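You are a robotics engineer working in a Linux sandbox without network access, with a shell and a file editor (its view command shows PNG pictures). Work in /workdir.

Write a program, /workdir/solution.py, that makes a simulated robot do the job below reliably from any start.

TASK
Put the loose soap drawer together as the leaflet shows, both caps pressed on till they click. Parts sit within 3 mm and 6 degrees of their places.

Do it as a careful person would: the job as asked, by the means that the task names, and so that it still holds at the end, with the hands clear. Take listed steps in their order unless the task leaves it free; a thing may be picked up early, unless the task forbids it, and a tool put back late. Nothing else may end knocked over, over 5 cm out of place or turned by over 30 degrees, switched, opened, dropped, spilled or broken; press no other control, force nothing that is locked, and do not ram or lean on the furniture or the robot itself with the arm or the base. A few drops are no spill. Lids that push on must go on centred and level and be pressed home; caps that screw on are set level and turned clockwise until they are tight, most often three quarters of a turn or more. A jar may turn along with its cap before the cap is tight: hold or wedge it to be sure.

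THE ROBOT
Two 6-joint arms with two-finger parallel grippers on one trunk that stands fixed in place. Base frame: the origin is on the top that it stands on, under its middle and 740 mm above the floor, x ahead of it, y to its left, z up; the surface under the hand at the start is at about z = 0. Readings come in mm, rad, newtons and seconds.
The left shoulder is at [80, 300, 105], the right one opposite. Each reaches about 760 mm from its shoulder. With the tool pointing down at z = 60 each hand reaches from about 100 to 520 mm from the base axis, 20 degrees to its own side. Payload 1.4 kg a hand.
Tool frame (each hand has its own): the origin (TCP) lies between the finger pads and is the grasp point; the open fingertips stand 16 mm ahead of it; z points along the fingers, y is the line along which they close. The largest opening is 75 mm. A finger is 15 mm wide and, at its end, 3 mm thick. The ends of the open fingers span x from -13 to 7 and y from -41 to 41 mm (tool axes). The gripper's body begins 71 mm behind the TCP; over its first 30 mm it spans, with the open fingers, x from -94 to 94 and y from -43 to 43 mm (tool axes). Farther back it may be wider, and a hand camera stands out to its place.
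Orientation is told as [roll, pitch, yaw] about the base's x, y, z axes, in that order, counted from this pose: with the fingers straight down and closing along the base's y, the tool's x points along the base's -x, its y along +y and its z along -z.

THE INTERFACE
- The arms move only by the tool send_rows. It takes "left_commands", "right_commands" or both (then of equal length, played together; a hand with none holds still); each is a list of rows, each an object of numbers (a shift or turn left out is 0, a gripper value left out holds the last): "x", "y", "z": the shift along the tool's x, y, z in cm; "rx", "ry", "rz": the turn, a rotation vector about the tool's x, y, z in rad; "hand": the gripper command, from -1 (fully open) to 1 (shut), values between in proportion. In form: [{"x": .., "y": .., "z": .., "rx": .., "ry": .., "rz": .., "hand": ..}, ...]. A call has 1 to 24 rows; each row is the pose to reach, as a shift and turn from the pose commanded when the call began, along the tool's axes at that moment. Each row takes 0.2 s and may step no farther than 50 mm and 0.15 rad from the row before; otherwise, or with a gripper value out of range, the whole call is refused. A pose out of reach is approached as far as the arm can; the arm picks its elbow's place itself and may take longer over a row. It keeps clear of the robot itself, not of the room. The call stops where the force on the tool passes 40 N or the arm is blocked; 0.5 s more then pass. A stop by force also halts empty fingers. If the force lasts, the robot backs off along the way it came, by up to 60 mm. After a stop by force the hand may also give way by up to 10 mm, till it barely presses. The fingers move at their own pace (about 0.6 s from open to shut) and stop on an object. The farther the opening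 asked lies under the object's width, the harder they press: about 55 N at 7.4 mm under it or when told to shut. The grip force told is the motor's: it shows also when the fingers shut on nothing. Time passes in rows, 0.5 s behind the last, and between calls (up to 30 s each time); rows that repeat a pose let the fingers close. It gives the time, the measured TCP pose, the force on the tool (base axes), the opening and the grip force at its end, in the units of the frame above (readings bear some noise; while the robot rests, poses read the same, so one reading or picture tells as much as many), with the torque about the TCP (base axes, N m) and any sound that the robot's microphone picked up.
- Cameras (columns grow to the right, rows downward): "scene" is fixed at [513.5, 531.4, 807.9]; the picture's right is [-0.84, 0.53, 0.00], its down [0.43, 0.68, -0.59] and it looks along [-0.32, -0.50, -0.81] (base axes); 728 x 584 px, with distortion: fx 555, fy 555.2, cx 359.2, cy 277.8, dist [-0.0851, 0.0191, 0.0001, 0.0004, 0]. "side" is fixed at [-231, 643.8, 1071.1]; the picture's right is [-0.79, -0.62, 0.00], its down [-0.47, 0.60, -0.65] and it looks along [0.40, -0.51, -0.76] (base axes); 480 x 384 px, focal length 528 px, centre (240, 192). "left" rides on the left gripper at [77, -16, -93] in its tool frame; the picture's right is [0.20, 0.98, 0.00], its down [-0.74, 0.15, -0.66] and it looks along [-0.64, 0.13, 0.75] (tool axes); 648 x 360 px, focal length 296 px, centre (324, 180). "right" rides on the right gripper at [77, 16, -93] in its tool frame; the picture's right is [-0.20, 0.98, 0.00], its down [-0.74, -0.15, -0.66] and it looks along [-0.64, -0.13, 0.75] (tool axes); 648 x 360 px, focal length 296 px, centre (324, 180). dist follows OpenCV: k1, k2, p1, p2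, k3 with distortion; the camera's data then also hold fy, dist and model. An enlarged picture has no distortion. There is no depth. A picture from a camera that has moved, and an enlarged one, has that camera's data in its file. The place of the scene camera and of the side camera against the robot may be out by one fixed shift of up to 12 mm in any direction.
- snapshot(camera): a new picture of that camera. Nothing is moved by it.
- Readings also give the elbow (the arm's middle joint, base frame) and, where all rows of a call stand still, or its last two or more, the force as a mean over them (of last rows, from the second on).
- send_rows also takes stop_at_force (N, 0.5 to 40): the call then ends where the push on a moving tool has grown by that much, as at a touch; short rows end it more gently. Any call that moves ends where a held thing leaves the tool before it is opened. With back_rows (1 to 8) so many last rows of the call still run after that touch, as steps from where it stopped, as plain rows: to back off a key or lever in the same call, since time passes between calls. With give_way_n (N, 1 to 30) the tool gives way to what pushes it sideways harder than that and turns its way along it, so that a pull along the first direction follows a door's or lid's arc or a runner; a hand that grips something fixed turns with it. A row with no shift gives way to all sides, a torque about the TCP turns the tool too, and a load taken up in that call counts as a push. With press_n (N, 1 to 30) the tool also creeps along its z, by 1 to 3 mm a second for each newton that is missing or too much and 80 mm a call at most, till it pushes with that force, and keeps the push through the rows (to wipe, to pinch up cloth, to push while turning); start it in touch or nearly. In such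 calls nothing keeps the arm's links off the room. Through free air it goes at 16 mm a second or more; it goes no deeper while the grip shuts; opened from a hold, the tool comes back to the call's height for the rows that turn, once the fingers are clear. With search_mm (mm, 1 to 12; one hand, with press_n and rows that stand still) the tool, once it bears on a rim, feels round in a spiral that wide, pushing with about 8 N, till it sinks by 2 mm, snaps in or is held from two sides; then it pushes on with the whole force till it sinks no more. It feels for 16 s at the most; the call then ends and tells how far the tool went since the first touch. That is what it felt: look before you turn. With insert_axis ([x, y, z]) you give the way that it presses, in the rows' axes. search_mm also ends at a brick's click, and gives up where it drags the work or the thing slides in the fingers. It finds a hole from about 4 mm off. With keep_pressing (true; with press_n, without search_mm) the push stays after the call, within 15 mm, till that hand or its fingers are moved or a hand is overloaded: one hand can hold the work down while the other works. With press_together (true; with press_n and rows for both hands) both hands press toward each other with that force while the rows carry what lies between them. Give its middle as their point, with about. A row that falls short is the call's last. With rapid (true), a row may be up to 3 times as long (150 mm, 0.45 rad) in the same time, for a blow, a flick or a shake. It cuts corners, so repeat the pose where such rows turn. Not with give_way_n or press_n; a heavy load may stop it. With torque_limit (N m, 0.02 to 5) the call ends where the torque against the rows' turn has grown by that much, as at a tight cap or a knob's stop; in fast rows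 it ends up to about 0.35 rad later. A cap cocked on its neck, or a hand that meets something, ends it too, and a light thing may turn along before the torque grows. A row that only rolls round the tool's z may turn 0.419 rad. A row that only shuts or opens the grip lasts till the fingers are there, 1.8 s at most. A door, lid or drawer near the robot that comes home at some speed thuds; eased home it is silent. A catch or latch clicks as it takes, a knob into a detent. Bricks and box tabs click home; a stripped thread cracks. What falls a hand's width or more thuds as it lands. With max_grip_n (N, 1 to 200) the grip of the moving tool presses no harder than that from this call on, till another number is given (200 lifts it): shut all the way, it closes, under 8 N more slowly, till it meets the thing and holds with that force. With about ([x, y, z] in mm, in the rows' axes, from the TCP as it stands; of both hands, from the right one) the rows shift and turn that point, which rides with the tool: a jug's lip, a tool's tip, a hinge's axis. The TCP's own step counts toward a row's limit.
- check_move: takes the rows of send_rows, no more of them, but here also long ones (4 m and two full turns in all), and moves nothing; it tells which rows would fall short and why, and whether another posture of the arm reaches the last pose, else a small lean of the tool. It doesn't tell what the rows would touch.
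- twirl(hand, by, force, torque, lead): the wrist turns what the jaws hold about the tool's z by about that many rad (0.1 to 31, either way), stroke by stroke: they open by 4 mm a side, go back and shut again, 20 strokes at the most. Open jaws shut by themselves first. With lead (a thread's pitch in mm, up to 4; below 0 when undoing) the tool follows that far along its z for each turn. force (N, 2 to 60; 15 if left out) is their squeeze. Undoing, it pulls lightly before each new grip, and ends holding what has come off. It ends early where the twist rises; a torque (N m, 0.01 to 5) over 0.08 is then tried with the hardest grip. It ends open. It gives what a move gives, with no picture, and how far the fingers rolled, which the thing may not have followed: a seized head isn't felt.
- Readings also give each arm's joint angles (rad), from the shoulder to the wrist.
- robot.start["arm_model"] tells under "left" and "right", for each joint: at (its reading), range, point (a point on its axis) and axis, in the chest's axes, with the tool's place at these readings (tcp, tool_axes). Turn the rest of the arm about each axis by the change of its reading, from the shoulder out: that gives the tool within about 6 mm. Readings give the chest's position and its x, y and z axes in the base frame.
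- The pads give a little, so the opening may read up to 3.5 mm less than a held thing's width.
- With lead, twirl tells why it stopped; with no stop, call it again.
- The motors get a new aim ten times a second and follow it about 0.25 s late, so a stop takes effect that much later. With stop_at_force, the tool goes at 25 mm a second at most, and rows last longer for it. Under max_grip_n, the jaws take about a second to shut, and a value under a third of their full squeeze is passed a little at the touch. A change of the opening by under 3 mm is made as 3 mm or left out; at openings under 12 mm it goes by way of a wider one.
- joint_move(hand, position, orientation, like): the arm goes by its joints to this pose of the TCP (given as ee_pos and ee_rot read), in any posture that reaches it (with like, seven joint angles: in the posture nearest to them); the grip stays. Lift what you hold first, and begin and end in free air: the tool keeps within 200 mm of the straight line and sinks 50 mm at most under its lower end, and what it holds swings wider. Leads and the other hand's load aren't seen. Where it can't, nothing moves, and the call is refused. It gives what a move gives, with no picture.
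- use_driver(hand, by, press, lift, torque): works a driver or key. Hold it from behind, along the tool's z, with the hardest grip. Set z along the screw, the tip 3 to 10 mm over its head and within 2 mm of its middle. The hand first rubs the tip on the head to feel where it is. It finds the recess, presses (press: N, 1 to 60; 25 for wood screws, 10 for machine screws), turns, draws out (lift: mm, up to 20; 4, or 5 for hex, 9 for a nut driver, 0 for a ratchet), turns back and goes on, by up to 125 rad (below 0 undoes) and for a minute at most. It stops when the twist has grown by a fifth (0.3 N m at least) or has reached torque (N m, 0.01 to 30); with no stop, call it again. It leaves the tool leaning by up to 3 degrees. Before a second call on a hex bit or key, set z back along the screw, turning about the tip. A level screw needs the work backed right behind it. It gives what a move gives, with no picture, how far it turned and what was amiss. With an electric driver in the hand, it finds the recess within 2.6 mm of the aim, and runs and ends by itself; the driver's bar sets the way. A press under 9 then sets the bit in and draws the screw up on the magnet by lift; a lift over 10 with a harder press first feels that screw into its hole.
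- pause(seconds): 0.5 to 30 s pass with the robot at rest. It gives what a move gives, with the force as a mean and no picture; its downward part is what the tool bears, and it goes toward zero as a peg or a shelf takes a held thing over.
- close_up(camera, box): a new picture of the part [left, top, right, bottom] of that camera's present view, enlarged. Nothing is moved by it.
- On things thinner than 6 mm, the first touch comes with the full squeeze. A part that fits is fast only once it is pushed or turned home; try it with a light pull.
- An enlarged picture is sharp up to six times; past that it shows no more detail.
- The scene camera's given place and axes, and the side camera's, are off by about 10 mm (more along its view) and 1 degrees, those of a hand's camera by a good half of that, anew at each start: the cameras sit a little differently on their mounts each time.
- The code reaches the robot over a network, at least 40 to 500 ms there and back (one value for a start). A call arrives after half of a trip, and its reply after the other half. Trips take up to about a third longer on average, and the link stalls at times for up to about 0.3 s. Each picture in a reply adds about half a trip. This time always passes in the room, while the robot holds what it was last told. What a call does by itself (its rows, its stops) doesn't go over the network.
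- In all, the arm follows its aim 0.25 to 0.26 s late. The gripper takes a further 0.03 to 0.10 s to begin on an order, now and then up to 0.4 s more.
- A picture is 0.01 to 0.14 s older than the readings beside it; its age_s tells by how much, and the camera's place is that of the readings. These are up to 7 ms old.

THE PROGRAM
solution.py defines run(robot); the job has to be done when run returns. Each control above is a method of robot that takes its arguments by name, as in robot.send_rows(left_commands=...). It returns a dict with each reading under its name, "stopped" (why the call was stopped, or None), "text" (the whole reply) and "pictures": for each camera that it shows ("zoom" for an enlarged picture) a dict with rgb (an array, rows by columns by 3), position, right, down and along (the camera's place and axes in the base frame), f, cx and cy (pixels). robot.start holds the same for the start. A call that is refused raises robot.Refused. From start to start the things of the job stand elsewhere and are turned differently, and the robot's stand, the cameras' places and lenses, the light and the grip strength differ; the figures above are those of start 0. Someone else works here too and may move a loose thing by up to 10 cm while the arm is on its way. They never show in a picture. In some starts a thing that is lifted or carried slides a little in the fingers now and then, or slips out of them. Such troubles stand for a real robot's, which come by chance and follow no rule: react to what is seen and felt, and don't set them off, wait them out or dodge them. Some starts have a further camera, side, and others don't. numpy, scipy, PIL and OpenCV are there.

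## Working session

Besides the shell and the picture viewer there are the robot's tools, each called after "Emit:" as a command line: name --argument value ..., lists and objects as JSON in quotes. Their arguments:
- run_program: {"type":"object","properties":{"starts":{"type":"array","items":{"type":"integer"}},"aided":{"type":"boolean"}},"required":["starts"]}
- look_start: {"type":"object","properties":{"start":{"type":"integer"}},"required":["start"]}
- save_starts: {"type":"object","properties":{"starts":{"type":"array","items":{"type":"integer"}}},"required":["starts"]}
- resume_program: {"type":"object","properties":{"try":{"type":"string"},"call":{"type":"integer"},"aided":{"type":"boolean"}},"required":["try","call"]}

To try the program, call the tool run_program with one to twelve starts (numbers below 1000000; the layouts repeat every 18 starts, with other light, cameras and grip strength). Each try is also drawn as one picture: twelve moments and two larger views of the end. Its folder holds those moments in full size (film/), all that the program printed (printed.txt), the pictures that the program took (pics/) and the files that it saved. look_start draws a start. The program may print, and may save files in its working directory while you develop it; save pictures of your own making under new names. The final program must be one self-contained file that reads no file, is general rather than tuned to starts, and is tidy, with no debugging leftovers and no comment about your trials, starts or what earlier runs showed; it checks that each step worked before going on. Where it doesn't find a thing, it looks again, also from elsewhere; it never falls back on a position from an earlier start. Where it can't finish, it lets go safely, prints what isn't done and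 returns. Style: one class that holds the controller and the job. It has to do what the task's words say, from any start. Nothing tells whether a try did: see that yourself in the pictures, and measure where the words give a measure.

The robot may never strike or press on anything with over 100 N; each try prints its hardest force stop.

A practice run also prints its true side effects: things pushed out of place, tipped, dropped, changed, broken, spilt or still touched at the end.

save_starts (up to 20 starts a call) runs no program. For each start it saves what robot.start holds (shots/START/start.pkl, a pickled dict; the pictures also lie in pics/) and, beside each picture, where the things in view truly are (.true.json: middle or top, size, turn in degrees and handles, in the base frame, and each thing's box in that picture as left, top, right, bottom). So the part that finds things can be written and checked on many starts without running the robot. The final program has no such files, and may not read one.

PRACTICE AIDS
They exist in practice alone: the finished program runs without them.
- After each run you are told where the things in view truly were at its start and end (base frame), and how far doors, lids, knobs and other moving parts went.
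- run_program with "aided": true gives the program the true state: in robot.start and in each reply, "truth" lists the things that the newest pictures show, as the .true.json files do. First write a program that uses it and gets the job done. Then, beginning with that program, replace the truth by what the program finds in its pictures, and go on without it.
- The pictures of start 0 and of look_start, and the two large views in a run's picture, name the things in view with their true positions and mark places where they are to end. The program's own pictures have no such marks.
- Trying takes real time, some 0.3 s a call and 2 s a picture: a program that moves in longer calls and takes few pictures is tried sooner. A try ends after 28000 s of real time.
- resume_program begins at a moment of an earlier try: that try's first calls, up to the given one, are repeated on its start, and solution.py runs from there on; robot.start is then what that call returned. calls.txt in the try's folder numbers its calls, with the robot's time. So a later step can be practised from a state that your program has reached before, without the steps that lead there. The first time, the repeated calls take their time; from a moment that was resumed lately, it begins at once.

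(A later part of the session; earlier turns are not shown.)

```bash
cd /workdir && cat src/h_find.py src/f_plan.py
```

```text
    # ------------------------------------------------------------ finding the parts

    def forget(self, item):
        item.last, item.views, item.clicked = self.middle(self.world.pop(item.name)), None, False
        self.seated.discard(item.name)

    @staticmethod
    def middle(thing):
        return apply(thing.pose, thing.form.middle[None])[0]

    def refit(self, item, views, frame, doubt):
        return refitted(item, views, self.scene(item.name), frame, doubt)

    def find_parts(self, views):
        """Finds the missing parts, with more views of the least seen places as long as it takes."""
        for lap in range(8):
            hints = []
            for item in sorted(self.missing(), key=lambda item: -item.form.radius):
                frames = locate(views, item.form, self.scene())
                thing = identify(item, views, self.scene(), frames) if len(frames) else None
                if thing and thing.score > 0.5 and thing.count > 40:
                    self.world[item.name] = thing
                else:
                    hints.append((self.middle(thing), 10) if thing and lap % 3 == 0 else (item.last, 40 + 50 * lap))
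            if not hints:
                return
            views += self.look_about(views, *hints[lap % len(hints)])
        raise Setback("not found: " + ", ".join(item.name for item in self.missing()))

    def look_about(self, views, hint, reach):
        """Two views of spots that the views so far show least, rather those within reach of a hint or the board."""
        drawer = self.world["drawer"].pose
        spots = CHANCE.uniform([120, -450, 100], [580, 450, 100], (1500, 3))
        local = apply(inverse(drawer), spots)
        spots[:, 2] = np.where((np.abs(local[:, :2]) < [90, 70]).all(1), 30, 20)
        free = clearance(np.c_[spots, 0 * spots[:, :1]][:, None], self.scene(), 5) > 4
        spots, local = spots[free], local[free]
        away = np.maximum(np.abs(local[:, :2]) - [140, 330], 0) if hint is None else spots[:, :2] - hint[:2]
        fresh = []
        for _ in range(2):
            count = np.zeros(len(spots))
            for seen in views + fresh:
                pixel, depth = project(seen, spots)
                hit = cast(self.scene() + blockers(seen), seen.camera.pose[:3, 3], pixel_rays(seen, pixel))[0]
                count += in_frame(seen, pixel) & (hit > depth) & (depth > 30)
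            cost = np.minimum(count, 3) + np.linalg.norm(away, axis=1) / reach + CHANCE.random(len(spots))
            spot = spots[cost.argmin()]
            arm = self.arms[int(spot[1] + CHANCE.normal() * 120 < 0)]
            if not self.other(arm).held:
                self.park(self.other(arm))
            if not arm.held and self.look_from(arm, spot[None], 200, 380, lambda eyes: CHANCE.random(len(eyes)), opening=0):
                fresh.append(self.glance(arm))
        return fresh

    def review(self, views, but):
        """Forgets the loose parts that are no longer where they were."""
        for item in self.parts:
            thing = self.world.get(item.name)
            if thing and item is not but and item.name not in self.seated and not self.holder(item):
                if contradicted(views, thing, self.scene(item.name)):
                    if item.form.colour in HUES or self.refit(item, views, thing.pose, spread(1.5, 2)).score < 0.35:
                        self.forget(item)

    def inspect(self, item):
        """Looks closely at a loose part, from new sides until its pose and its way round are clear."""
        views, ways = [], []
        for lap in range(5):
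            thing, known = self.world[item.name], self.scene(item.name)
            middle = self.middle(thing)
            points = middle + 0.6 * (CHANCE.choice(apply(thing.pose, item.balls[:, :3]), 5) - middle)
            near = 110 + 1.1 * item.form.radius

            def judge(eyes):
                sight = unit(eyes - middle)
                alike = np.max([sight @ way for way in ways] + [0.4 + 0 * sight[:, 0]], axis=0)
                return 4 * alike + 1.5 * sight[:, 2] + np.linalg.norm(eyes - middle, axis=1) / 200

            for arm in sorted(self.arms, key=lambda arm: np.linalg.norm(arm.base[:3, 3] - middle) * CHANCE.uniform(1, 1.2 + lap)):
                if self.look_from(arm, points, near, near + 130, judge, item.name, opening=0):
                    whole = self.glance(arm)
                    views.append(self.shoot(whole, middle, item.form.radius + 12))
                    ways.append(unit(whole.camera.pose[:3, 3] - middle))
                    self.review([whole], item)
                    break
            if len(views) < 2:
                continue
            frames = np.concatenate([thing.pose[None], locate(views, item.form, known)[:3]])
            found = identify(item, views, known, frames)
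            if contradicted(views, found, known) or (found.score < 0.45 and len(views) > 2):
                break
            self.world[item.name] = found
            if found.score > 0.55 and (found.lead > 12 or lap == 4):
                item.views = views
                return
        self.forget(item)
        raise Setback(f"the {item.name} is not as it seemed")

    def measure(self, item, views, doubt, marks, may_hide=False):
        """Fits a part and the cameras to the views, and brings the hands' poses and the hold up to date.

        Gives how far the part is from where it was taken to be. A part that is hidden may stay there."""
        thing, arm = self.world[item.name], self.holder(item)
        start, cameras = thing.pose, [(seen.camera, seen.camera.pose) for seen in views]
        thing.benefit = SHADE
        for wide in (0, 1, 2.5) if arm else (0, 1):
            thing.pose, thing.doubt = start, unspun(pinched(doubt, self.tool(arm)) if arm else doubt, item, start)
            for camera, frame in cameras:
                camera.pose = frame
            if wide:
                thing.doubt = unspun(doubt + spread(4 * wide, 6 * wide), item, start)
                search(views, thing, [thing], self.scene())
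                thing.doubt = unspun(doubt + spread(1, 2), item, thing.pose)
            fit(views, [thing] + marks, self.scene())
            thing.doubt = None
            if thing.count <= 30 and may_hide and not wide:
                thing.pose = start
                break
            if thing.count > 30 and thing.score > (0.5 if wide else 0.62):
                break
        else:
            thing.pose = start
            raise Setback(f"the {item.name} is not seen where it should be")
        for camera, _ in cameras:
            self.follow(camera)
        if arm:
            arm.held.hold = inverse(thing.pose) @ self.tool(arm)
        return np.linalg.norm(apply(thing.pose, item.balls[:, :3]) - apply(start, item.balls[:, :3]), axis=1).max()

    def close_views(self, item, names, most=2):
        """Enlarged views of where a part goes in, by those of the cameras that show it best."""
        thing, lenses = self.world[item.name], [self.lens(name) for name in names]
        sites = apply(thing.pose, item.sites + 8 * EZ)
        points, views = apply(thing.pose, item.balls[:, :3]), []
        radius = 36 if len(sites) > 1 else max(item.form.radius + 14, 30)
        if np.ptp(sites, axis=0).max() < 60:
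            sites, radius, most = sites.mean(0, keepdims=True), radius + np.linalg.norm(sites[0] - sites[-1]) / 4, most + 1
        for site in sites:
            near = points[np.linalg.norm(points - site, axis=1) < radius]
            shares = [self.shows(lens, near, item.name) for lens in lenses]
            ranks = np.argsort([-share * (1.0 if lens.camera.arm else 0.6) for share, lens in zip(shares, lenses)])
            views += [self.shoot(lenses[index], site, radius) for index in ranks[:most] if shares[index] > 0.2]
        return views
# ---------------------------------------------------------------- the parts and how to hold them

PAD = 10.0          # the point of the pads, along the tool's z, that is set on a part's grip point
HOVER = 45.0        # from how far back a hand looks at what it is about to take
LIFT = 18.0         # straight up, clear of a rack
BRUSH = 2.0         # how far the fingertips may be led into the surface that a part lies on
SURFACES = ("table", "board")
PICK_GAP, DROP_GAP = 14.0, 8.0      # how much wider than the part the fingers open to take and to leave it
PAD_SPOTS = np.array([(x, 0, z) for z in np.arange(15.5, 4, -1) for x in np.arange(5.5, 0.87 * z - 19, -3)])


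def spins(count, axis=EZ, about=(0, 0, 0)):
    return pose(about) @ pose(rotation=turn(np.arange(count)[:, None] * axis * 2 * np.pi / count)) @ inverse(pose(about))


def grips(across, width, *points, pad=PAD):
    """Tool poses that close along a direction on grip points, from all round. Each point has its cost."""
    across = np.array(across, float)
    ahead = -EZ if abs(across[2]) < 0.5 else EX
    rows = []
    for side in (across, -across):
        start = pose(rotation=np.c_[np.cross(side, ahead), side, ahead])
        rows += [(pose(point[:3]) @ spin @ start @ pose(-pad * EZ), width, point[3])
                 for point in points for spin in spins(36, across)]
    return rows


def part(name, seat, rims, symmetry, lookalikes, handles, rests, sites, crown, play=0.2, cap=False, host="drawer",
         rack=None):
    """Seat: its place in its host. Rims: the heights above that at which it may be caught on its way in.
    Symmetry: turns that change nothing. Lookalikes: turns that change only details.
    Rests: turns in which it lies still. Sites: where it goes in first. Crown: where it is pressed.
    Play: how far it may lie to the side in its seat. Rack: its place between clips on the board."""
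    form = SHAPES[name]
    tools, widths, costs = (np.array(column) for column in zip(*handles))
    _, first = np.unique(np.array([min(twins.round(3).reshape(len(symmetry), -1).tolist())
                                   for twins in symmetry @ tools[:, None]]) + 0.0, axis=0, return_index=True)
    free = clearance(gripper_balls("left", tools[first], widths[first] + 2), [body(name, form, pose())]) > 0.6
    kept = first[free]
    outer = form.edges[~form.mark & (form.edges[:, 6:9] != 0).any(1), :3]
    outer = outer[np.unique((outer / 9).round(), axis=0, return_index=True)[1]]
    return Record(name=name, form=form, seat=pose(seat), rims=rims, entry=rims[0], symmetry=symmetry, lookalikes=lookalikes,
                  rests=turn(np.pi / 2 * np.array(rests)), sites=np.array(sites, float), crown=np.array(crown, float),
                  cap=cap, host=host, round=len(symmetry) > 12, play=spread([play, play, 0.15], [0.1, 0.1, play]),
                  rack=rack, setbacks=0, last=None, views=None, clicked=False, presses=0,
                  grips=tools[kept], widths=widths[kept], costs=costs[kept], balls=np.c_[outer, np.zeros(len(outer))])


def kit_parts():
    """The loose parts in the leaflet's order."""
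    def flips(name, quarter=None):
        middle = SHAPES[name].middle
        turns = spins(2, EZ, middle)[:, None] @ spins(4 if quarter is not None else 2,
                                                      EX if quarter is None else quarter, middle)
        return turns.reshape(-1, 4, 4)

    def ends(name):
        return spins(2, EX, SHAPES[name].middle)

    def wall(half):
        return (grips(EX, 4, (0, 0, 43, 0), (0, 0, 48, 0.7), (0, 0, 10, 1), (0, half - 10, 28, 1), (0, 10 - half, 28, 1),
                      (0, half - 12, 45, 1.2), (0, 12 - half, 45, 1.2))
                + grips(EZ, 55, *[(x, y, 27.5, 1.5) for x in (-3.5, 3.5) for y in (0, half - 12, 12 - half)]))

    def tube(width, length, *heights):
        return (grips(EY, width, *[(0, 0, z, cost) for z, cost in heights])
                + grips(EY, width, *[(0, 0, z, cost + 1.2) for z, cost in heights], pad=13.5)
                + [row for row in grips(EZ, length, (0, 0, length / 2, 1.5), pad=12) if row[0][0, 2] > 0.99])

    long = (grips(EY, 4, (8, 0, 43, 0), (-3, 0, 43, 0), (20, 0, 43, 0.3), (32, 0, 43, 0.8), (-45, 0, 43, 1.2), (8, 0, 10, 1))
            + grips(EZ, 55, *[(x, y, 27.5, abs(x) / 30) for x in (-45, 0, 25) for y in (-3, 0, 3)]))
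    cup = (grips(EX, 6, (-19, 0, 44, 0), (-19, 0, 48, 0.8))
           + grips(EY, 52.4, *[(x, 0, z, 1 + abs(x) / 40) for x in (-35, 0, 35) for z in (10, 30)])
           + grips(EZ, 38.6, *[(x, y, 20.7, 2.5) for x in (-40, 5) for y in (-28, 28)]))
    sieve = [row for spin in spins(24)[:12]
             for row in grips(spin[:3, 1], 12, (0, 0, 43, 0), (0, 0, 47.5, 0.7), (0, 0, 22, 1))]
    sieve += grips(EY, 52.6, (0, 0, 2, 2)) + grips(EX, 57.4, (0, 0, 2, 2))
    panel = (grips(EX, 16.8, *[(-5.6, y, z, abs(y) / 30 + (z - 59) / 6) for y in (-25, 0, 25) for z in (59, 62)])
             + grips(EX, 14, (-7, 0, 12, 1), (-7, 55, 35, 3), (-7, -55, 35, 3))
             + grips(EZ, 70, *[(-7, y, 35, 2) for y in (-25, 0, 25)]))
    half, full, up, slots = spins(2), spins(24), 0 * EZ, [56, 48.3]
    return [part("long divider", (0, -12, 4), slots, spins(1), flips("long divider"), long,
                 [EX, -EX], [(88, 0, 0), (-88, 0, 0)], (0, 0, 55), rack=(-10, 145, 0)),
            part("liquid gate", (50, 31, 4), slots, half, ends("liquid gate"), wall(40.5),
                 [EY], [(0, 37, 0), (0, -37, 0)], (0, 0, 55), rack=(-30, 250, 0)),
            part("short divider", (-22, -43, 4), slots, half, spins(4, EX, SHAPES["short divider"].middle), wall(28.6),
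                 [EY], [(0, 26, 0), (0, -26, 0)], (0, 0, 55), rack=(50, 250, 0)),
            part("softener cup", (37.7, -43.8, 4), slots, spins(1), flips("softener cup"), cup,
                 [up], [(50, 0, 0), (-50, 0, 0)], (-19, 0, 54), 0.8),
            part("siphon cap", (25, 0, 12), [24], full, ends("siphon cap"),
                 tube(19, 42, (32, 0), (36, 0.6), (21, 0.3), (10, 0.2), (4, 1)),
                 [up, EX], [(0, 0, 0)], (0, 0, 42), cap=True, host="softener cup"),
            part("prewash sieve", (-57.2, -43.8, 4), slots, half, spins(4)[:2], sieve,
                 [up], [(25, 0, 0), (-25, 0, 0)], (0, 0, 52), 0.8),
            part("release catch", (75, 32, 38), [9], full, ends("release catch"),
                 tube(18, 20, (12, 0), (15, 0.4), (17.5, 1.2), (8, 0), (5, 0.4), (2.5, 1.2)),
                 [up, EX], [(0, 0, 0)], (0, 0, 20), cap=True),
            part("level float", (-30, 32, 4), [46], (full[:, None] @ ends("level float")).reshape(-1, 4, 4), spins(1),
                 tube(24, 22.2, (13, 0), (16.5, 0.4), (19.5, 1.2)), [up, EX], [(0, 0, 0)], (0, 9, 22.2), 0.8),
            part("front panel", (-95.2, 0, 1.8), [58.2, 52.7], spins(1), flips("front panel"), panel,
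                 [up, -EY], [(3, 82, 5), (3, -82, 5)], (-7, 0, 70))]


def strain(arm, tools):
    """Cost of holding the tool in each of several poses, given along the first axis."""
    room = leeway(joints_for(arm, tools)).min(0)
    return np.where(room > 0.04, 0.08 / np.maximum(room, 0.04), np.inf)


def slant(tools):
    lean = np.arccos(np.clip(-tools[..., 2, 2], -1, 1))
    return np.where(lean < 1.05, (lean / 0.55) ** 2, np.inf)


def crowding(room, least=0.8):
    return np.where(room > least, 0.12 * np.maximum(5 - room, 0) ** 2, np.inf)


def room_at(arm, tools, widths, obstacles, most=5.0):
    return room_for(arm, joints_for(arm, tools), widths, obstacles + arm.neighbour, most)


def eased(arm, tools):
    """The poses, leaned outward where the arm is too short for them."""
    outward = unit(np.cross(tools[..., :3, 3] - arm.base[:3, 3], EZ))
    for _ in range(3):
        short = leeway(joints_for(arm, tools))[..., None] < 0.08
        tools = nudged(tools, np.concatenate([0 * outward, 0.1 * outward * short], -1))
    return tools


def sunken(thing):
    """The thing with its floor a little lower, as the fingertips may brush what a part lies on."""
    if thing.name not in (*SURFACES, "drawer"):
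        return thing
    *others, floor = sorted(thing.form.solids, key=lambda solid: (solid.high - solid.low)[:2].prod())
    floor = Record(**{**vars(floor), "high": floor.high - BRUSH * EZ, "low": floor.low - 20 * EZ})
    return body(thing.name, Record(**{**vars(thing.form), "solids": others + [floor]}), thing.pose)


def pick_costs(arm, item, frame, obstacles, wanted=None):
    """Cost of taking a part that lies at a pose, for each of its grips (or the wanted ones) and symmetries."""
    tools, obstacles = frame @ item.symmetry @ item.grips[:, None], [sunken(thing) for thing in obstacles]
    cost = item.costs[:, None] + slant(tools) + (0 if wanted is None else np.where(wanted, 0, np.inf)[:, None])
    able = np.nonzero(np.isfinite(cost))
    cost[able] += strain(arm, np.array([tools[able], tools[able] @ pose(-HOVER / 3 * EZ), shifted(tools[able], LIFT * EZ)]))
    for back, gap in ((0, PICK_GAP), (0, 3), (HOVER / 3, PICK_GAP), (HOVER, PICK_GAP)):
        able = np.nonzero(np.isfinite(cost))
        at, widths = tools[able] @ pose(-back * EZ), np.minimum(item.widths[able[0]] + gap, WIDEST)
        cost[able] += crowding(room_at(arm, eased(arm, at) if back == HOVER else at, widths, obstacles)) * gap / PICK_GAP
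    return cost


def tight_grip(arm, item, frame, shifts, obstacles):
    """Varies a part's usual grips to find one for a tight place, after the part is moved by one of the shifts.

    The fingers open little and may come askew. The grip will do if its margin is above zero."""
    own, obstacles = [body(item.name, item.form, pose())], [sunken(thing) for thing in obstacles]
    usual = (item.symmetry @ item.grips[:, None]).reshape(-1, 4, 4)
    widths = item.widths.repeat(len(item.symmetry))

    def aims(index, steps):
        return usual[index] @ nudged(pose(PAD * EZ), steps) @ pose(-PAD * EZ)

    def judge(index, shift, steps):
        aim, opening = aims(index, steps), np.minimum(widths[index] + DROP_GAP, WIDEST)
        tools, centred = shifted(frame @ aim, shift), aims(index, steps * [1, 0, 1, 1, 1, 1])
        inset = np.outer(widths[index] / 2 - 1.5, EY)[:, None]
        pads = gaps(item.form.solids, apply(centred, PAD_SPOTS + [inset, -inset]))
        margins = np.array([((pads < 0).sum(-1) / 4 - 1.2 - 3 * np.maximum(pads.min(-1), 0)).min(0),
                            clearance(gripper_balls(arm.hand, aim, opening), own) - 1.5,
                            50 * leeway(joints_for(arm, np.array([tools, shifted(tools, 30 * EZ)]))).min(0) - 2,
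                            -10 * tools[:, 2, 2] - 5,
                            room_at(arm, tools, opening, obstacles) + 0.3,
                            room_at(arm, shifted(frame @ centred, shift), widths[index], obstacles) + 0.3,
                            room_at(arm, tools @ pose(-HOVER / 3 * EZ), opening, obstacles)])
        off = np.linalg.norm(aim[:, :3, 3] - item.form.middle, axis=1) + 2 * np.linalg.norm(shift, axis=1)
        return margins.min(0), (np.minimum(margins.min(0), 2.2) + 0.1 * np.minimum(margins, 4).sum(0)
                                - 3 * np.hypot(steps[:, 3], steps[:, 5]) - 0.01 * off)

    index = CHANCE.choice(np.flatnonzero(np.isfinite(slant(frame @ usual))), 3000)
    shift, steps = CHANCE.choice(shifts, len(index)), np.zeros((len(index), 6))
    for lap in range(12):
        scatter = np.array([2 + item.form.radius / 4, 1.5, 3, 0.12, 0.15, 0.06]) * 0.86 ** lap
        steps = steps + CHANCE.normal(size=steps.shape) * scatter * (CHANCE.random(steps.shape) < 0.35)
        margin, merit = judge(index, shift, steps)
        order = np.argsort(-merit)
        top = order[np.sort(np.unique(np.c_[index, shift][order], axis=0, return_index=True)[1])[:50 - 4 * lap]]
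        margin, merit, index, shift, steps = (column[top].repeat(600 // len(top), 0)
                                              for column in (margin, merit, index, shift, steps))
    return Record(arm=arm, margin=margin[0], merit=merit[0], shift=shift[0], grip=usual[index[0]],
                  width=widths[index[0]], aim=aims(index[0], steps[0]))


def free_shifts(item, frame, obstacles):
    """Level shifts along which a part meets nothing."""
    shifts = spins(16)[:, None, :3, 0] * np.arange(0, 44, 2)[:, None]
    balls = item.form.edges[:, :4] * [1, 1, 1, 0]
    room = np.minimum.accumulate(clearance(placed(shifted(frame, shifts + 1.5 * EZ), balls), obstacles, 0), axis=1)
    return shifts[:, ::3][room[:, ::3] > room[0, 0] - 0.7]


def put_costs(arm, item, holds, widths, seat, obstacles, least=0.8):
    """Cost of seating a part with each hold and symmetry, and how far above its seat it has to be let go."""
    tools = seat @ item.symmetry @ holds[:, None]
    cost = slant(tools) + strain(arm, np.array([tools, shifted(tools, (max(item.entry, 40) + 10) * EZ)]))
    extra, early = np.full(cost.shape, np.inf), np.zeros(cost.shape)
    for height in (0, 3, 6, 10):
        able = np.nonzero(np.isfinite(cost) & (extra > 0.3 * height) & (height < item.entry - 2))
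        room = room_at(arm, shifted(tools[able], height * EZ), widths[able[0]] + DROP_GAP, obstacles)
        price = 0.3 * height + crowding(room, least)
        early[able] = np.where(price < extra[able], height, early[able])
        extra[able] = np.minimum(price, extra[able])
    return cost + extra, early


def press_poses(arm, spot, shift, obstacles):
    """Poses in which the shut fingertips stand on a spot and can go on by a shift, and their costs."""
    count = 1500
    lean = turn(np.c_[CHANCE.normal(size=(count, 2)) * 0.35, np.zeros(count)])
    tools = upright(np.tile(spot, (count, 1)), CHANCE.uniform(-np.pi, np.pi, count))
    tools = tools @ pose(rotation=lean @ DOWN) @ pose([-0.8, 0, -FINGERTIP])
    cost = 3 * slant(tools) + strain(arm, np.array([shifted(tools, shift - 8 * EZ), shifted(tools, 25 * EZ)]))
    for share in (0, 1):
        able = np.isfinite(cost)
        cost[able] += crowding(room_at(arm, shifted(tools[able], share * shift + 3 * EZ), 0, obstacles))
    return tools, cost


def resting_places(item, rests, drawer, obstacles, count):
    """Poses all over the board and the top in which a part, turned to one of the rests, lies clear of everything.

    Each comes with a price for how near it is to other things."""
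    form, tries = item.form, 5000
    middles = CHANCE.uniform([160, -350, 0], [440, 350, 0], (tries, 3))
    frames = upright(middles, CHANCE.uniform(-np.pi, np.pi, tries))
    frames = frames @ pose(rotation=CHANCE.choice(rests, tries)) @ pose(-form.middle)
    corners = apply(frames, np.array(list(np.ndindex(2, 2, 2))) * (form.high - form.low) + form.low)
    board = SHAPES["board"]
    on = (np.abs(apply(inverse(drawer), corners) - board.middle) < board.high - board.middle - 4)[..., :2].all((1, 2))
    frames = shifted(frames, EZ * (on * BOARD_TOP - corners[..., 2].min(1))[:, None])
    balls = placed(frames, np.vstack([item.balls, skin(form)[:, :4] * [1, 1, 1, 0]]))
    room = np.minimum(clearance(balls, [thing for thing in obstacles if thing.name not in SURFACES], 25),
                      np.where(on, 25, clearance(balls, [body("board", board, drawer)], 25)))
    free = np.flatnonzero(room > 9)
    _, cell, crowd = np.unique(middles[free] // 70, axis=0, return_inverse=True, return_counts=True)
    chosen = free[np.argsort(CHANCE.random(len(free)) * crowd[cell.ravel()] / room[free] ** 2)[:count]]
    return list(zip(0.08 * (25 - room[chosen]), frames[chosen]))


def partner_costs(item, giver, hold, width, taker, costs):
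    """The given costs of the taker's grips, with what it adds to take the part from the giver's hold."""
    tools = inverse(hold) @ item.symmetry @ item.grips[:, None]
    cost = costs[:, None] + np.where(tools[..., 2, 2] < 0.45, 0.8 * (tools[..., 2, 2] + 0.4) ** 2, np.inf)
    able = np.nonzero(np.isfinite(cost))
    widths = np.minimum(item.widths[able[0]] + PICK_GAP, WIDEST)
    room = np.full(len(widths), 6.0)
    for back, gap in ((0, 0), (0, DROP_GAP), (HOVER / 3, 0)):
        rest = np.flatnonzero(room > 2)
        balls = gripper_balls(taker.hand, tools[able][rest] @ pose(-back * EZ), widths[rest])
        room[rest] = np.minimum(room[rest], clearance(balls, gripper_bodies(giver.hand, pose(), width + gap), 6))
    cost[able] += crowding(room - 1, 1)
    return cost


def meeting(giver, taker, between, obstacles):
    """The giver's tool pose for a handover, with the taker's tool at the given pose from it."""
    joints = CHANCE.uniform(LIMITS[0] * [0.6, 0.5, 1, 1, 1, 1], LIMITS[1] * [0.6, 0.7, 0.9, 1, 1, 1], (6000, 6))
    tools = pose(CHANCE.uniform([210, -90, 120], [350, 90, 220], (len(joints), 3)), tool_at(giver, joints)[:, :3, :3])
    both = ((giver, tools), (taker, tools @ between))
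    cost = tools[:, 2, 3] / 100 + sum(2 * strain(arm, np.array([at, at @ pose(-HOVER * EZ)])) + at[:, 2, 2] for arm, at in both)
    for index in np.argsort(cost)[:min(np.isfinite(cost).sum(), 40)]:
        here = [joints_for(arm, at[index]) for arm, at in both]
        if (min(room_at(arm, at[index] @ pose([0 * EZ, -HOVER * EZ]), 50, obstacles, 30).min() for arm, at in both) > 25
                and clearance(arm_balls(taker, here[1], 50), arm_bodies(giver, here[0], 50)[3:], 20) > 15):
            return tools[index]
    return None


# ---------------------------------------------------------------- ways through the air

def route(arm, goal, width, load, obstacles):
    """Joint angles along a free way from where the arm is to the goal, or None."""
    def room(joints):
        return room_for(arm, joints, width, obstacles, 30, load)

    ends = np.array([arm.joints, goal])
    end_room, end_tools = room(ends), tool_at(arm, ends)
    above = np.concatenate([ends[:, None] + np.outer([0, 0.12, 0.25, 0.45], [0, -1.0, 0.3, 0.3, 0, 0]),
                            joints_for(arm, shifted(end_tools[:, None], np.outer([20, 50, 90, 140], EZ)))], 1)
    firsts, lasts = (vias[~np.isnan(vias).any(1)] for vias in above)
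    plans = np.array([(a, (a + b) / 2, b) for a in firsts for b in lasts])
    detours = CHANCE.choice(plans, 120) + CHANCE.normal(size=(120, 3, 6)) * CHANCE.choice([0, 0.15, 0.35], (120, 3, 1))
    best, best_cost = None, np.inf
    for index, vias in enumerate([*plans, *detours]):
        corners = np.vstack([ends[0], np.clip(vias, LIMITS[0] + 0.03, LIMITS[1] - 0.03), ends[1]])
        lengths = np.linalg.norm(np.diff(corners, axis=0) * [1, 1, 0.8, 0.5, 0.5, 0.25], axis=1)
        if lengths.sum() >= best_cost or (index >= len(plans) and best is not None):
            continue
        way = np.vstack([np.linspace(a, b, int(length / 0.03) + 2)[1:]
                         for a, b, length in zip(corners, corners[1:], lengths)])
        apart = np.linalg.norm(tool_at(arm, way)[:, None, :3, 3] - end_tools[:, :3, 3], axis=2)
        found = room(way)
        if (found > np.minimum((np.minimum(end_room, 8) - 3 + 0.12 * apart).min(1), 14)).all():
            cost = lengths.sum() + 0.04 * np.maximum(np.minimum((end_room + 0.3 * apart).min(1), 30) - found, 0).max()
            if cost < best_cost:
                best, best_cost = way, cost
    return best


def paced(arm, way):
    """A way of joint angles cut into rows, with a gentle start and end."""
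    steps = steps_to(tool_at(arm.nominal, way[:-1]), tool_at(arm.nominal, way[1:]))
    rows = np.maximum(np.linalg.norm(steps[:, :3], axis=1) / 38, np.linalg.norm(steps[:, 3:], axis=1) / 0.115)
    rows = np.r_[0, rows.cumsum()]
    speeds = np.r_[0.4, 0.8, np.ones(int(rows[-1])), 0.7, 0.3].cumsum()
    return np.array([np.interp(speeds * rows[-1] / speeds[-1], rows, angles) for angles in way.T]).T


def vantages(arm, target, near, far, steep=(0.6, 1.45)):
    """Joint angles at which the arm's camera has a point before it, and the camera's places."""
    count = 3000
    rise, bearing = CHANCE.uniform(*steep, count), CHANCE.uniform(-np.pi, np.pi, count)
    axes = (turn(np.multiply.outer(bearing, EZ)) @ turn(np.multiply.outer(np.pi / 2 + rise, EY))
            @ turn(np.multiply.outer(CHANCE.uniform(-np.pi, np.pi, count), EZ)))
    eyes = target - axes[:, :, 2] * CHANCE.uniform(near, far, (count, 1))
    joints = joints_for(arm, pose(eyes, axes @ turn(-0.24 * EX)) @ inverse(arm.mount))
    able = (leeway(joints) > 0.1) & (np.abs(joints[:, 0]) < 1.5)
    return joints[able], eyes[able]
```

```bash
cd /workdir && cat src/b_shapes.py src/c_vision.py; cat dev/fp.py
```

```text
# ---------------------------------------------------------------- the kit
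# Millimetres. The drawer's frame has its origin under the drawer's middle, x toward its back and z up.
# Each part's frame has its origin at its foot and lies parallel to the drawer's when the part is seated.

def pair(x0, x1, y0, y1, z0, z1, bevel=0.3, x=None, y=None):
    """Two boxes, mirrored about the given x or y and counted from there."""
    if x is not None:
        return [box(x + side * x0, x + side * x1, y0, y1, z0, z1, bevel) for side in (1, -1)]
    return [box(x0, x1, y + side * y0, y + side * y1, z0, z1, bevel) for side in (1, -1)]


def tray(length, width, wall, foot, floor, top):
    return [*pair(-length, length, width - wall, width, foot, top, y=0),
            *pair(length - wall, length, wall - width, width - wall, foot, top, x=0),
            box(wall - length, length - wall, wall - width, width - wall, foot, floor)]


def plate(length, width):
    """A divider's wall with the lead-in at its foot."""
    return [hull([(x * (length - cut), y * (width - cut), z)
                  for x in (1, -1) for y in (1, -1) for z, cut in ((0, 1.4), (1.5, 0), (55, 0))])]


def bored(radius, height, bore, ends, groove=None):
    marks = [ring_edge(0, 0, height * (up > 0), bore, up, flat=True) for up in ends]
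    return [rod(0, 0, radius, 0, height)], marks + ([ring_edge(0, 0, groove, radius)] if groove else [])


def kit_shapes():
    flange = hull([(x, y, z) for y in (-82, 82) for x, z in
                   ((-95, 0), (-92, 0), (-92, 57.8), (-93.5, 60), (-94.5, 60), (-95, 57.8))])
    drawer = [flange, box(92, 95, -75, 75, 0, 60), *pair(-92, 92, 72, 75, 0, 60, y=0), box(-92, 92, -72, 72, 0, 4),
              *pair(-92, -87, 2.25, 5.35, 4, 52.3, 0.1, y=-12), *pair(87, 92, 2.25, 5.35, 4, 52.3, 0.1, y=-12),
              *pair(2.25, 5.35, -72, -67, 4, 52.3, 0.1, x=-22), *pair(2.25, 5.35, 67, 72, 4, 52.3, 0.1, x=50),
              rod(-30, 32, 4, 4, 50, 1.5), rod(75, 32, 8, 4, 38, 0.6), rod(75, 32, 4, 38, 47, 1.5)]
    clips = [*pair(-62, -38, 75.3, 87.7, 0, 10, 2, y=0), *pair(58, 82, 75.3, 87.7, 0, 10, 2, y=0),
             box(95.5, 107.7, -30, 30, 0, 10, 2), *pair(-26, 14, 2.3, 8.6, 0, 12, 1, y=145),
             *pair(2.3, 8.6, 230, 270, 0, 12, 1, x=50), *pair(2.3, 8.6, 230, 270, 0, 12, 1, x=-30),
             *pair(7.5, 13.6, -270, -170, 0, 12, 1, x=90)]
    long, short, gate = plate(91.6, 2), plate(2, 28.6), plate(2, 40.5)
    ribs = pair(2.2, 5.4, 2, 7, 2.7, 48, 0.1, x=50) + pair(2.2, 5.4, -7, -2, 2.7, 48, 0.1, x=-22)
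    cup = tray(53.2, 26.2, 3, 1.4, 4.3, 40) + [box(-22, -16, -14, 14, 4.3, 54, 1), rod(25, 0, 8, 4.3, 12, 0.6),
                                               rod(25, 0, 5, 12, 36, 1.5)]
    panel = [box(-14, 0, -88, 88, 0, 70, 2.5), box(0, 2.8, -70, 70, 60, 63),
             *pair(0, 3.8, 82.6, 88, 5.5, 56.3, y=0), *pair(3.8, 7, 77, 88, 5.5, 56.3, y=0)]
    sieve = [box(-28.7, 28.7, -26.3, 26.3, 1, 5.2, 0.5), rod(0, 0, 6, 5.2, 52)]
    sheet = hull([(x, y, z) for y in (-210, 210) for x, z in ((-96, 1), (-94, 0), (41, 264), (39, 265))])
    prop = hull([(x, y, z) for y in (-200, 200) for x, z in ((-93, 0), (96, 0), (39, 255))])
    return {"table": shape("wood", [box(-100, 800, -700, 700, -40, 0)]),
            "mast": shape("black", [rod(0, 0, 50, 0, 110), rod(0, 0, 24, 110, 900)]),
            "leaflet": shape("white", [sheet], plain=[prop], bulk=[prop]),
            "drawer": shape("white", drawer),
            "board": shape("grey", [box(-145, 125, -330, 330, -12, 0, 1.5)]),
            "clips": shape("black", clips),
            "long divider": shape("purple", long + ribs, bulk=long),
            "liquid gate": shape("blue", gate),
            "short divider": shape("purple", short),
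            "softener cup": shape("pink", cup, plain=[box(-52, 52, -25, 25, 0, 1.4)],
                                  bulk=[box(-53.2, 53.2, -26.2, 26.2, 0, 40)]),
            "siphon cap": shape("blue", *bored(9.5, 42, 5.5, [-1], 26)),
            "prewash sieve": shape("teal", sieve, plain=[box(-27.7, 27.7, -25.3, 25.3, 0, 1)], bulk=sieve),
            "release catch": shape("green", *bored(9, 20, 4.5, [-1], 11)),
            "level float": shape("red", *bored(12, 22.2, 5.4, [-1, 1])),
            "front panel": shape("white", panel, bulk=panel[:1])}


SHAPES = kit_shapes()
# ---------------------------------------------------------------- pictures

# For each colour: its hue in degrees, its full saturation, and how much a miss in hue counts.
HUES = {"purple": (-93, 0.44, 1.1), "blue": (-143, 0.62, 1.4), "pink": (-17, 0.36, 1.6), "teal": (178, 0.62, 1.1),
        "red": (0, 0.79, 1.6), "green": (113, 0.47, 0.6), "wood": (30, 0.40, 1.6)}
LIGHT, SHADE = 0.03, 0.25       # what an edge of the wrong colours counts for in plain light, and elsewhere


def likeness(rgb, colour):
    """From 0 to 1: how well pixels match a colour."""
    red, green, blue = rgb[..., 0], rgb[..., 1], rgb[..., 2]
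    bright = np.maximum(np.maximum(red, green), blue)
    if colour == "black":
        return np.clip(1.4 - bright / 100, 0, 1)
    u, v = (red - (green + blue) / 2) / (bright + 12), 0.866 * (green - blue) / (bright + 12)
    if colour == "grey":
        return 1 - likeness(rgb, "wood")
    if colour == "white":
        return np.clip(bright / 200, 0, 1.2) * np.clip(1.5 - 3.5 * np.hypot(u, v), 0, 1)
    hue, saturation, strictness = HUES[colour]
    cos, sin = float(np.cos(np.radians(hue))), float(np.sin(np.radians(hue)))
    match = (u * cos + v * sin - strictness * np.abs(v * cos - u * sin)) / saturation
    return np.clip(2.2 * match - (0.75 if colour == "blue" else 0.4), 0, 1)


def body(name, form, frame, doubt=None):
    """A shape or camera at a pose. With a doubt (a covariance), a fit may move it.
    Its benefit is what an edge counts for although the colours do not match."""
    return Record(name=name, form=form, pose=frame, doubt=doubt, benefit=LIGHT)


def unspun(doubt, item, frame):
    """The doubt about a part's pose, without the spin of a round one about its own axis."""
    keep = np.eye(6)
    keep[3:, 3:] -= 0.999 * np.outer(frame[:3, 2], frame[:3, 2]) * item.round
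    return keep @ doubt @ keep


def pinched(doubt, tool):
    """The doubt about a held part's pose: it slides and turns between the pads, but hardly across them."""
    across, keep = np.outer(tool[:3, 1], tool[:3, 1]), np.eye(6)
    keep[:3, :3] -= 0.5 * across
    keep[3:, 3:] = 0.4 * np.eye(3) + 0.6 * across
    return keep @ doubt @ keep


def camera_pose(picture):
    axes = np.c_[picture["right"], picture["down"], picture["along"]]
    u, _, v = np.linalg.svd(axes)
    return pose(picture["position"], u @ v)


def view(picture, gains, camera, arms=(), riders=()):
    """A picture, with the bodies of the arms as they stood; riders are given in the camera's frame."""
    rgb = cv2.GaussianBlur(np.asarray(picture["rgb"], np.float32), (0, 0), 0.7) * gains
    return Record(rgb=rgb, camera=camera, f=picture["f"], size=np.array(rgb.shape[1::-1]),
                  centre=np.array([picture["cx"], picture["cy"]]) - 0.5, arms=list(arms), riders=list(riders))


def blockers(seen):
    return seen.arms + [body(rider.name, rider.form, seen.camera.pose @ rider.pose) for rider in seen.riders]


def project(seen, points):
    local = (points - seen.camera.pose[:3, 3]) @ seen.camera.pose[:3, :3]
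    depth = np.maximum(local[..., 2], 1.0)
    return local[..., :2] / depth[..., None] * seen.f + seen.centre, depth


def pixel_rays(seen, pixels):
    return np.c_[(pixels - seen.centre) / seen.f, np.ones(len(pixels))] @ seen.camera.pose[:3, :3].T


def in_frame(seen, pixels, rim=3):
    return ((pixels >= rim) & (pixels <= seen.size - 1 - rim)).all(-1)


def cast(bodies, origin, rays, shrink=0.0):
    """Depth and index of the first body on each ray."""
    depth, which = np.full(len(rays), np.inf), np.full(len(rays), -1)
    ways = unit(rays)
    for index, thing in enumerate(bodies):
        axes = thing.pose[:3, :3]
        middle = axes @ thing.form.middle + thing.pose[:3, 3] - origin
        reach = middle @ middle - thing.form.radius ** 2
        near = np.flatnonzero(ways @ middle > (np.sqrt(reach) if reach > 0 else -np.inf))
        if len(near):
            hit = ray_depths(thing.form.solids, (origin - thing.pose[:3, 3]) @ axes, rays[near] @ axes, shrink)
            closer = hit < depth[near]
            depth[near[closer]], which[near[closer]] = hit[closer], index
    return depth, which


def outline(seen, thing, scene, pitch=9.0, most=450):
    """Samples of the thing's edges that the view shows, with their places and normals in the picture."""
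    form, axes, eye = thing.form, thing.pose[:3, :3], seen.camera.pose[:3, 3]
    pixel, depth = project(seen, apply(thing.pose, form.edges[:, :3]))
    index = np.flatnonzero((depth > 25) & in_frame(seen, pixel, -60))
    share = 1.5 * seen.f / depth[index] / pitch
    share *= np.clip(60 / (form.radius * seen.f / depth[index]), 1, 3)
    share *= min(1.0, 2 * most / max(np.minimum(share, 1).sum(), 1))
    index = index[form.lot[index] < share]
    if len(index) < 3:
        return Record(index=index)
    point, tangent, side1, side2 = np.split(form.edges[index, :12], 4, axis=1)
    bevel = form.edges[index, 12:]
    sight = unit((eye - thing.pose[:3, 3]) @ axes - point)
    facing1, facing2 = (side1 * sight).sum(1), (side2 * sight).sum(1)
    flank, both = ~side1.any(1), side1 + side2
    out = unit(np.cross(tangent, sight))
    out *= np.where((out * both).sum(1, keepdims=True) < 0, -1, 1)
    rim = flank | ((facing1 * facing2 < 0) & ~form.hollow[index])
    point = point + bevel * (np.where(rim[:, None], out, unit(both)) - both)
    out[flank] *= np.sign(bevel[flank])
    world = apply(thing.pose, point)
    pixel, depth = project(seen, world)
    along = project(seen, world + 0.1 * tangent @ axes.T)[0] - pixel
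    normal = unit(along)[:, ::-1] * [1, -1]
    normal *= np.sign(((project(seen, world + 0.1 * out @ axes.T)[0] - pixel) * normal).sum(1, keepdims=True) + 1e-12)
    keep = (rim | (np.minimum(facing1, facing2) > np.where(form.mark[index], 0.2, 0.06))) & in_frame(seen, pixel)
    keep &= np.linalg.norm(along, axis=1) > 0.02 * seen.f / depth
    keep, scene = np.flatnonzero(keep), scene + blockers(seen)
    keep = keep[cast(scene, eye, pixel_rays(seen, pixel[keep]), 0.12)[0] > depth[keep] - 1.0]
    beyond = cast(scene, eye, pixel_rays(seen, pixel[keep] + 3 * normal[keep]))[1]
    alike = np.array([other.form.colour == form.colour for other in scene] + [False])
    return Record(seen=seen, thing=thing, index=index[keep], point=point[keep], pixel=pixel[keep],
                  normal=normal[keep], depth=depth[keep], rim=rim[keep], free=rim[keep] & ~alike[beyond],
                  soft=np.where(rim[keep], 0.0, 0.4 * np.abs(bevel[keep, 0])))


def profiles(line, reach):
    """Edge strength across each sample, from -reach to reach pixels."""
    steps = np.arange(-reach - 3, reach + 4, dtype=np.float32)
    across = (line.pixel[:, None] + steps[:, None] * line.normal[:, None]).astype(np.float32)
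    tangent = (line.normal[:, None, ::-1] * [1, -1]).astype(np.float32)
    rgb = sum(cv2.remap(line.seen.rgb, across + k * tangent, None, cv2.INTER_LINEAR, borderMode=cv2.BORDER_REPLICATE)
              for k in (-2.0, 0.0, 2.0)) / 3
    change = np.linalg.norm(rgb[:, 4:-2] - rgb[:, 2:-4], axis=2)
    strength = change ** 2 / (change ** 2 + 9.0 ** 2)
    like = likeness(rgb, line.thing.form.colour)
    inside, outside = like[:, :-6], like[:, 6:]
    if line.thing.form.colour in HUES:
        gate = np.where(line.free[:, None], np.clip(2 * (inside - outside), line.thing.benefit, 1),
                        np.clip(np.minimum(inside, outside), line.thing.benefit, 0.6))
    else:
        gate = np.where(line.free[:, None], np.clip(0.45 + 3.5 * (inside - outside), 0.15, 1), 0.6)
    return change, strength * gate


def find_peaks(line, reach, count=4):
    """Adds the likeliest edge crossings of each sample to the outline."""
    change, score = profiles(line, reach)
    before, here, after = change[:, :-2], change[:, 1:-1], change[:, 2:]
    score = score[:, 1:-1] * ((here > before) & (here >= after))
    steps = np.arange(1 - reach, reach)
    best = np.argsort(-score * np.exp(-0.7 * (steps / reach) ** 2), axis=1)[:, :count]
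    exact = steps + np.clip((before - after) / np.minimum(2 * (before + after - 2 * here), -1e-6), -0.5, 0.5)
    line.offsets = np.take_along_axis(exact, best, 1)
    line.weights = np.take_along_axis(score, best, 1)


def sensitivity(line):
    """The samples' offsets along their normals, and how these change with a step of thing and camera."""
    seen = line.seen
    world = apply(line.thing.pose, line.point)
    pixel, depth = project(seen, world)
    lean = ((pixel - seen.centre) * line.normal).sum(1)
    rate = np.c_[line.normal * seen.f, -lean] / depth[:, None] @ seen.camera.pose[:3, :3].T
    rates = [(mover, sign * np.c_[rate, np.cross(world - mover.pose[:3, 3], rate)])
             for mover, sign in ((line.thing, 1), (seen.camera, -1)) if mover.doubt is not None]
    return ((pixel - line.pixel) * line.normal).sum(1), rates


def match(line, offset, blur):
    """Each sample's distance to its edge in the picture, and how sure that match is."""
    miss = line.offsets - offset[:, None]
    weight = line.weights * np.exp(-0.5 * (miss / blur[:, None]) ** 2)
    total = weight.sum(1)
    return (weight * miss).sum(1) / (total + 1e-9), total / (total + 0.2)


def noise(line):
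    return np.hypot(0.6, (0.12 + line.soft) * line.seen.f / line.depth)


def fit(views, things, scene, rounds=3):
    """Moves the doubtful things and cameras until the things' edges lie on those in the views.

    Each mover gets its remaining covariance as .left, each thing and camera its share of matched
    samples as .score and their number as .count."""
    movers = list({id(m): m for m in [v.camera for v in views] + things if m.doubt is not None}.values())
    slots = {id(m): slice(6 * i, 6 * i + 6) for i, m in enumerate(movers)}
    priors = [(m.pose.copy(), np.linalg.inv(m.doubt)) for m in movers]
    for mover in movers:
        mover.left = mover.doubt
    lines = []
    for lap in range(rounds if movers else 0):
        lines = [outline(seen, thing, scene) for seen in views for thing in things
                 if thing.doubt is not None or seen.camera.doubt is not None]
        lines = [line for line in lines if len(line.index) > 2]
        for line in lines:
            line.floor = noise(line)
            line.blur = np.sqrt(sum(((rate @ (4 * m.left * (lap > 0) + m.doubt * 0.08 ** lap)) * rate).sum(1)
                                    for m, rate in sensitivity(line)[1]))
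            find_peaks(line, int(np.clip(2.2 * np.percentile(line.blur, 80) + 3, 4, 60)))
        for sweep in range(7):
            normal, pull = np.zeros((6 * len(movers),) * 2), np.zeros(6 * len(movers))
            for mover, (start, firm) in zip(movers, priors):
                normal[slots[id(mover)], slots[id(mover)]] = firm
                pull[slots[id(mover)]] = firm @ step_to(mover.pose, start)
            for line in lines:
                offset, rates = sensitivity(line)
                blur = np.hypot(1.5 * line.floor, line.blur * 0.72 ** sweep)
                miss, sure = match(line, offset, blur)
                weight = 0.25 * sure / (line.floor ** 2 + 0.1 * blur ** 2)
                for mover, rate in rates:
                    pull[slots[id(mover)]] += rate.T @ (weight * miss)
                    for other, other_rate in rates:
                        normal[slots[id(mover)], slots[id(other)]] += rate.T @ (weight[:, None] * other_rate)
            covariance = np.linalg.inv(normal)
            step = covariance @ pull
            for mover in movers:
                mover.pose = nudged(mover.pose, step[slots[id(mover)]])
                mover.left = covariance[slots[id(mover)], slots[id(mover)]]
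    for item in things + [seen.camera for seen in views]:
        found = [agreement(line) for line in lines if line.thing is item or line.seen.camera is item]
        item.count = sum(len(f) for f in found)
        item.score = sum(f.sum() for f in found) / max(item.count, 1)
    return lines


def agreement(line):
    return match(line, sensitivity(line)[0], 1.5 * noise(line))[1] * 1.25


def search(views, mover, things, scene):
    """Tries steps of the mover all over its doubt and takes the one that puts most samples on edges."""
    lines = [outline(seen, thing, scene, most=200) for seen in views for thing in things
             if mover is thing or mover is seen.camera]
    lines, root = [line for line in lines if len(line.index) > 2], np.linalg.cholesky(mover.doubt)
    if not lines:
        return
    for line in lines:
        line.rate = next(rate for owner, rate in sensitivity(line)[1] if owner is mover) @ root
        line.span = np.linalg.norm(line.rate, axis=1).mean()
        line.reach = int(min(3 * line.span, 120)) + 3
        line.table = profiles(line, line.reach)[1].astype(np.float32)
    rates = np.vstack([line.rate / line.span for line in lines])
    _, gain, axes = np.linalg.svd(rates / np.sqrt(len(rates)), full_matrices=False)
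    steps = CHANCE.normal(size=(7000, 6)) * 1.2
    for width in (0.2, 0.14, 0.1, 0.06, 0.03):
        total = -0.004 * len(rates) * (steps ** 2).sum(1)
        for line in lines:
            size = 2 * int(width * line.span / 2 + 0.5) + 1
            table = cv2.blur(cv2.dilate(line.table, np.ones((1, size))), (size, 1))
            at = np.clip(steps @ line.rate.T + line.reach + 0.5, 0, 2 * line.reach).astype(int)
            total += table.ravel()[at + np.arange(len(table)) * table.shape[1]].sum(1)
        best = steps[np.argsort(-total)[:40]]
        scatter = CHANCE.normal(size=(40, 40, 6)) * np.minimum(0.4 * width / gain, 0.5) @ axes
        steps = np.vstack([best, (best[:, None] + scatter).reshape(-1, 6)])
    mover.pose = nudged(mover.pose, root @ best[0])
from gb import *
for d in sys.argv[1:]:
    views,world=load(first_fp(d)); t=time.time()
    job=SoapDrawerJob.__new__(SoapDrawerJob); job.parts=kit_parts(); job.seated=set(); job.world=world
    def la(*a): raise Setback(str([i.name for i in job.missing()])+str(a[1:]))
    job.look_about=la
    try: job.find_parts(views); e=''
    except Setback as x: e=x
    w=min((pickle.load(open(f,'rb')) for f in glob.glob(d+'/[cb][kw]*.pkl')),key=lambda x:x['calls'])['world']
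    print(d[-3:],' '.join(f"{n[:4]} {job.world[n].score:.2f}/{np.linalg.norm(job.middle(job.world[n])-job.middle(w[n])) if n in w else -1:.0f}" for n in [i.name for i in job.parts] if n in job.world),e,f'{time.time()-t:.0f}s',flush=True)
```

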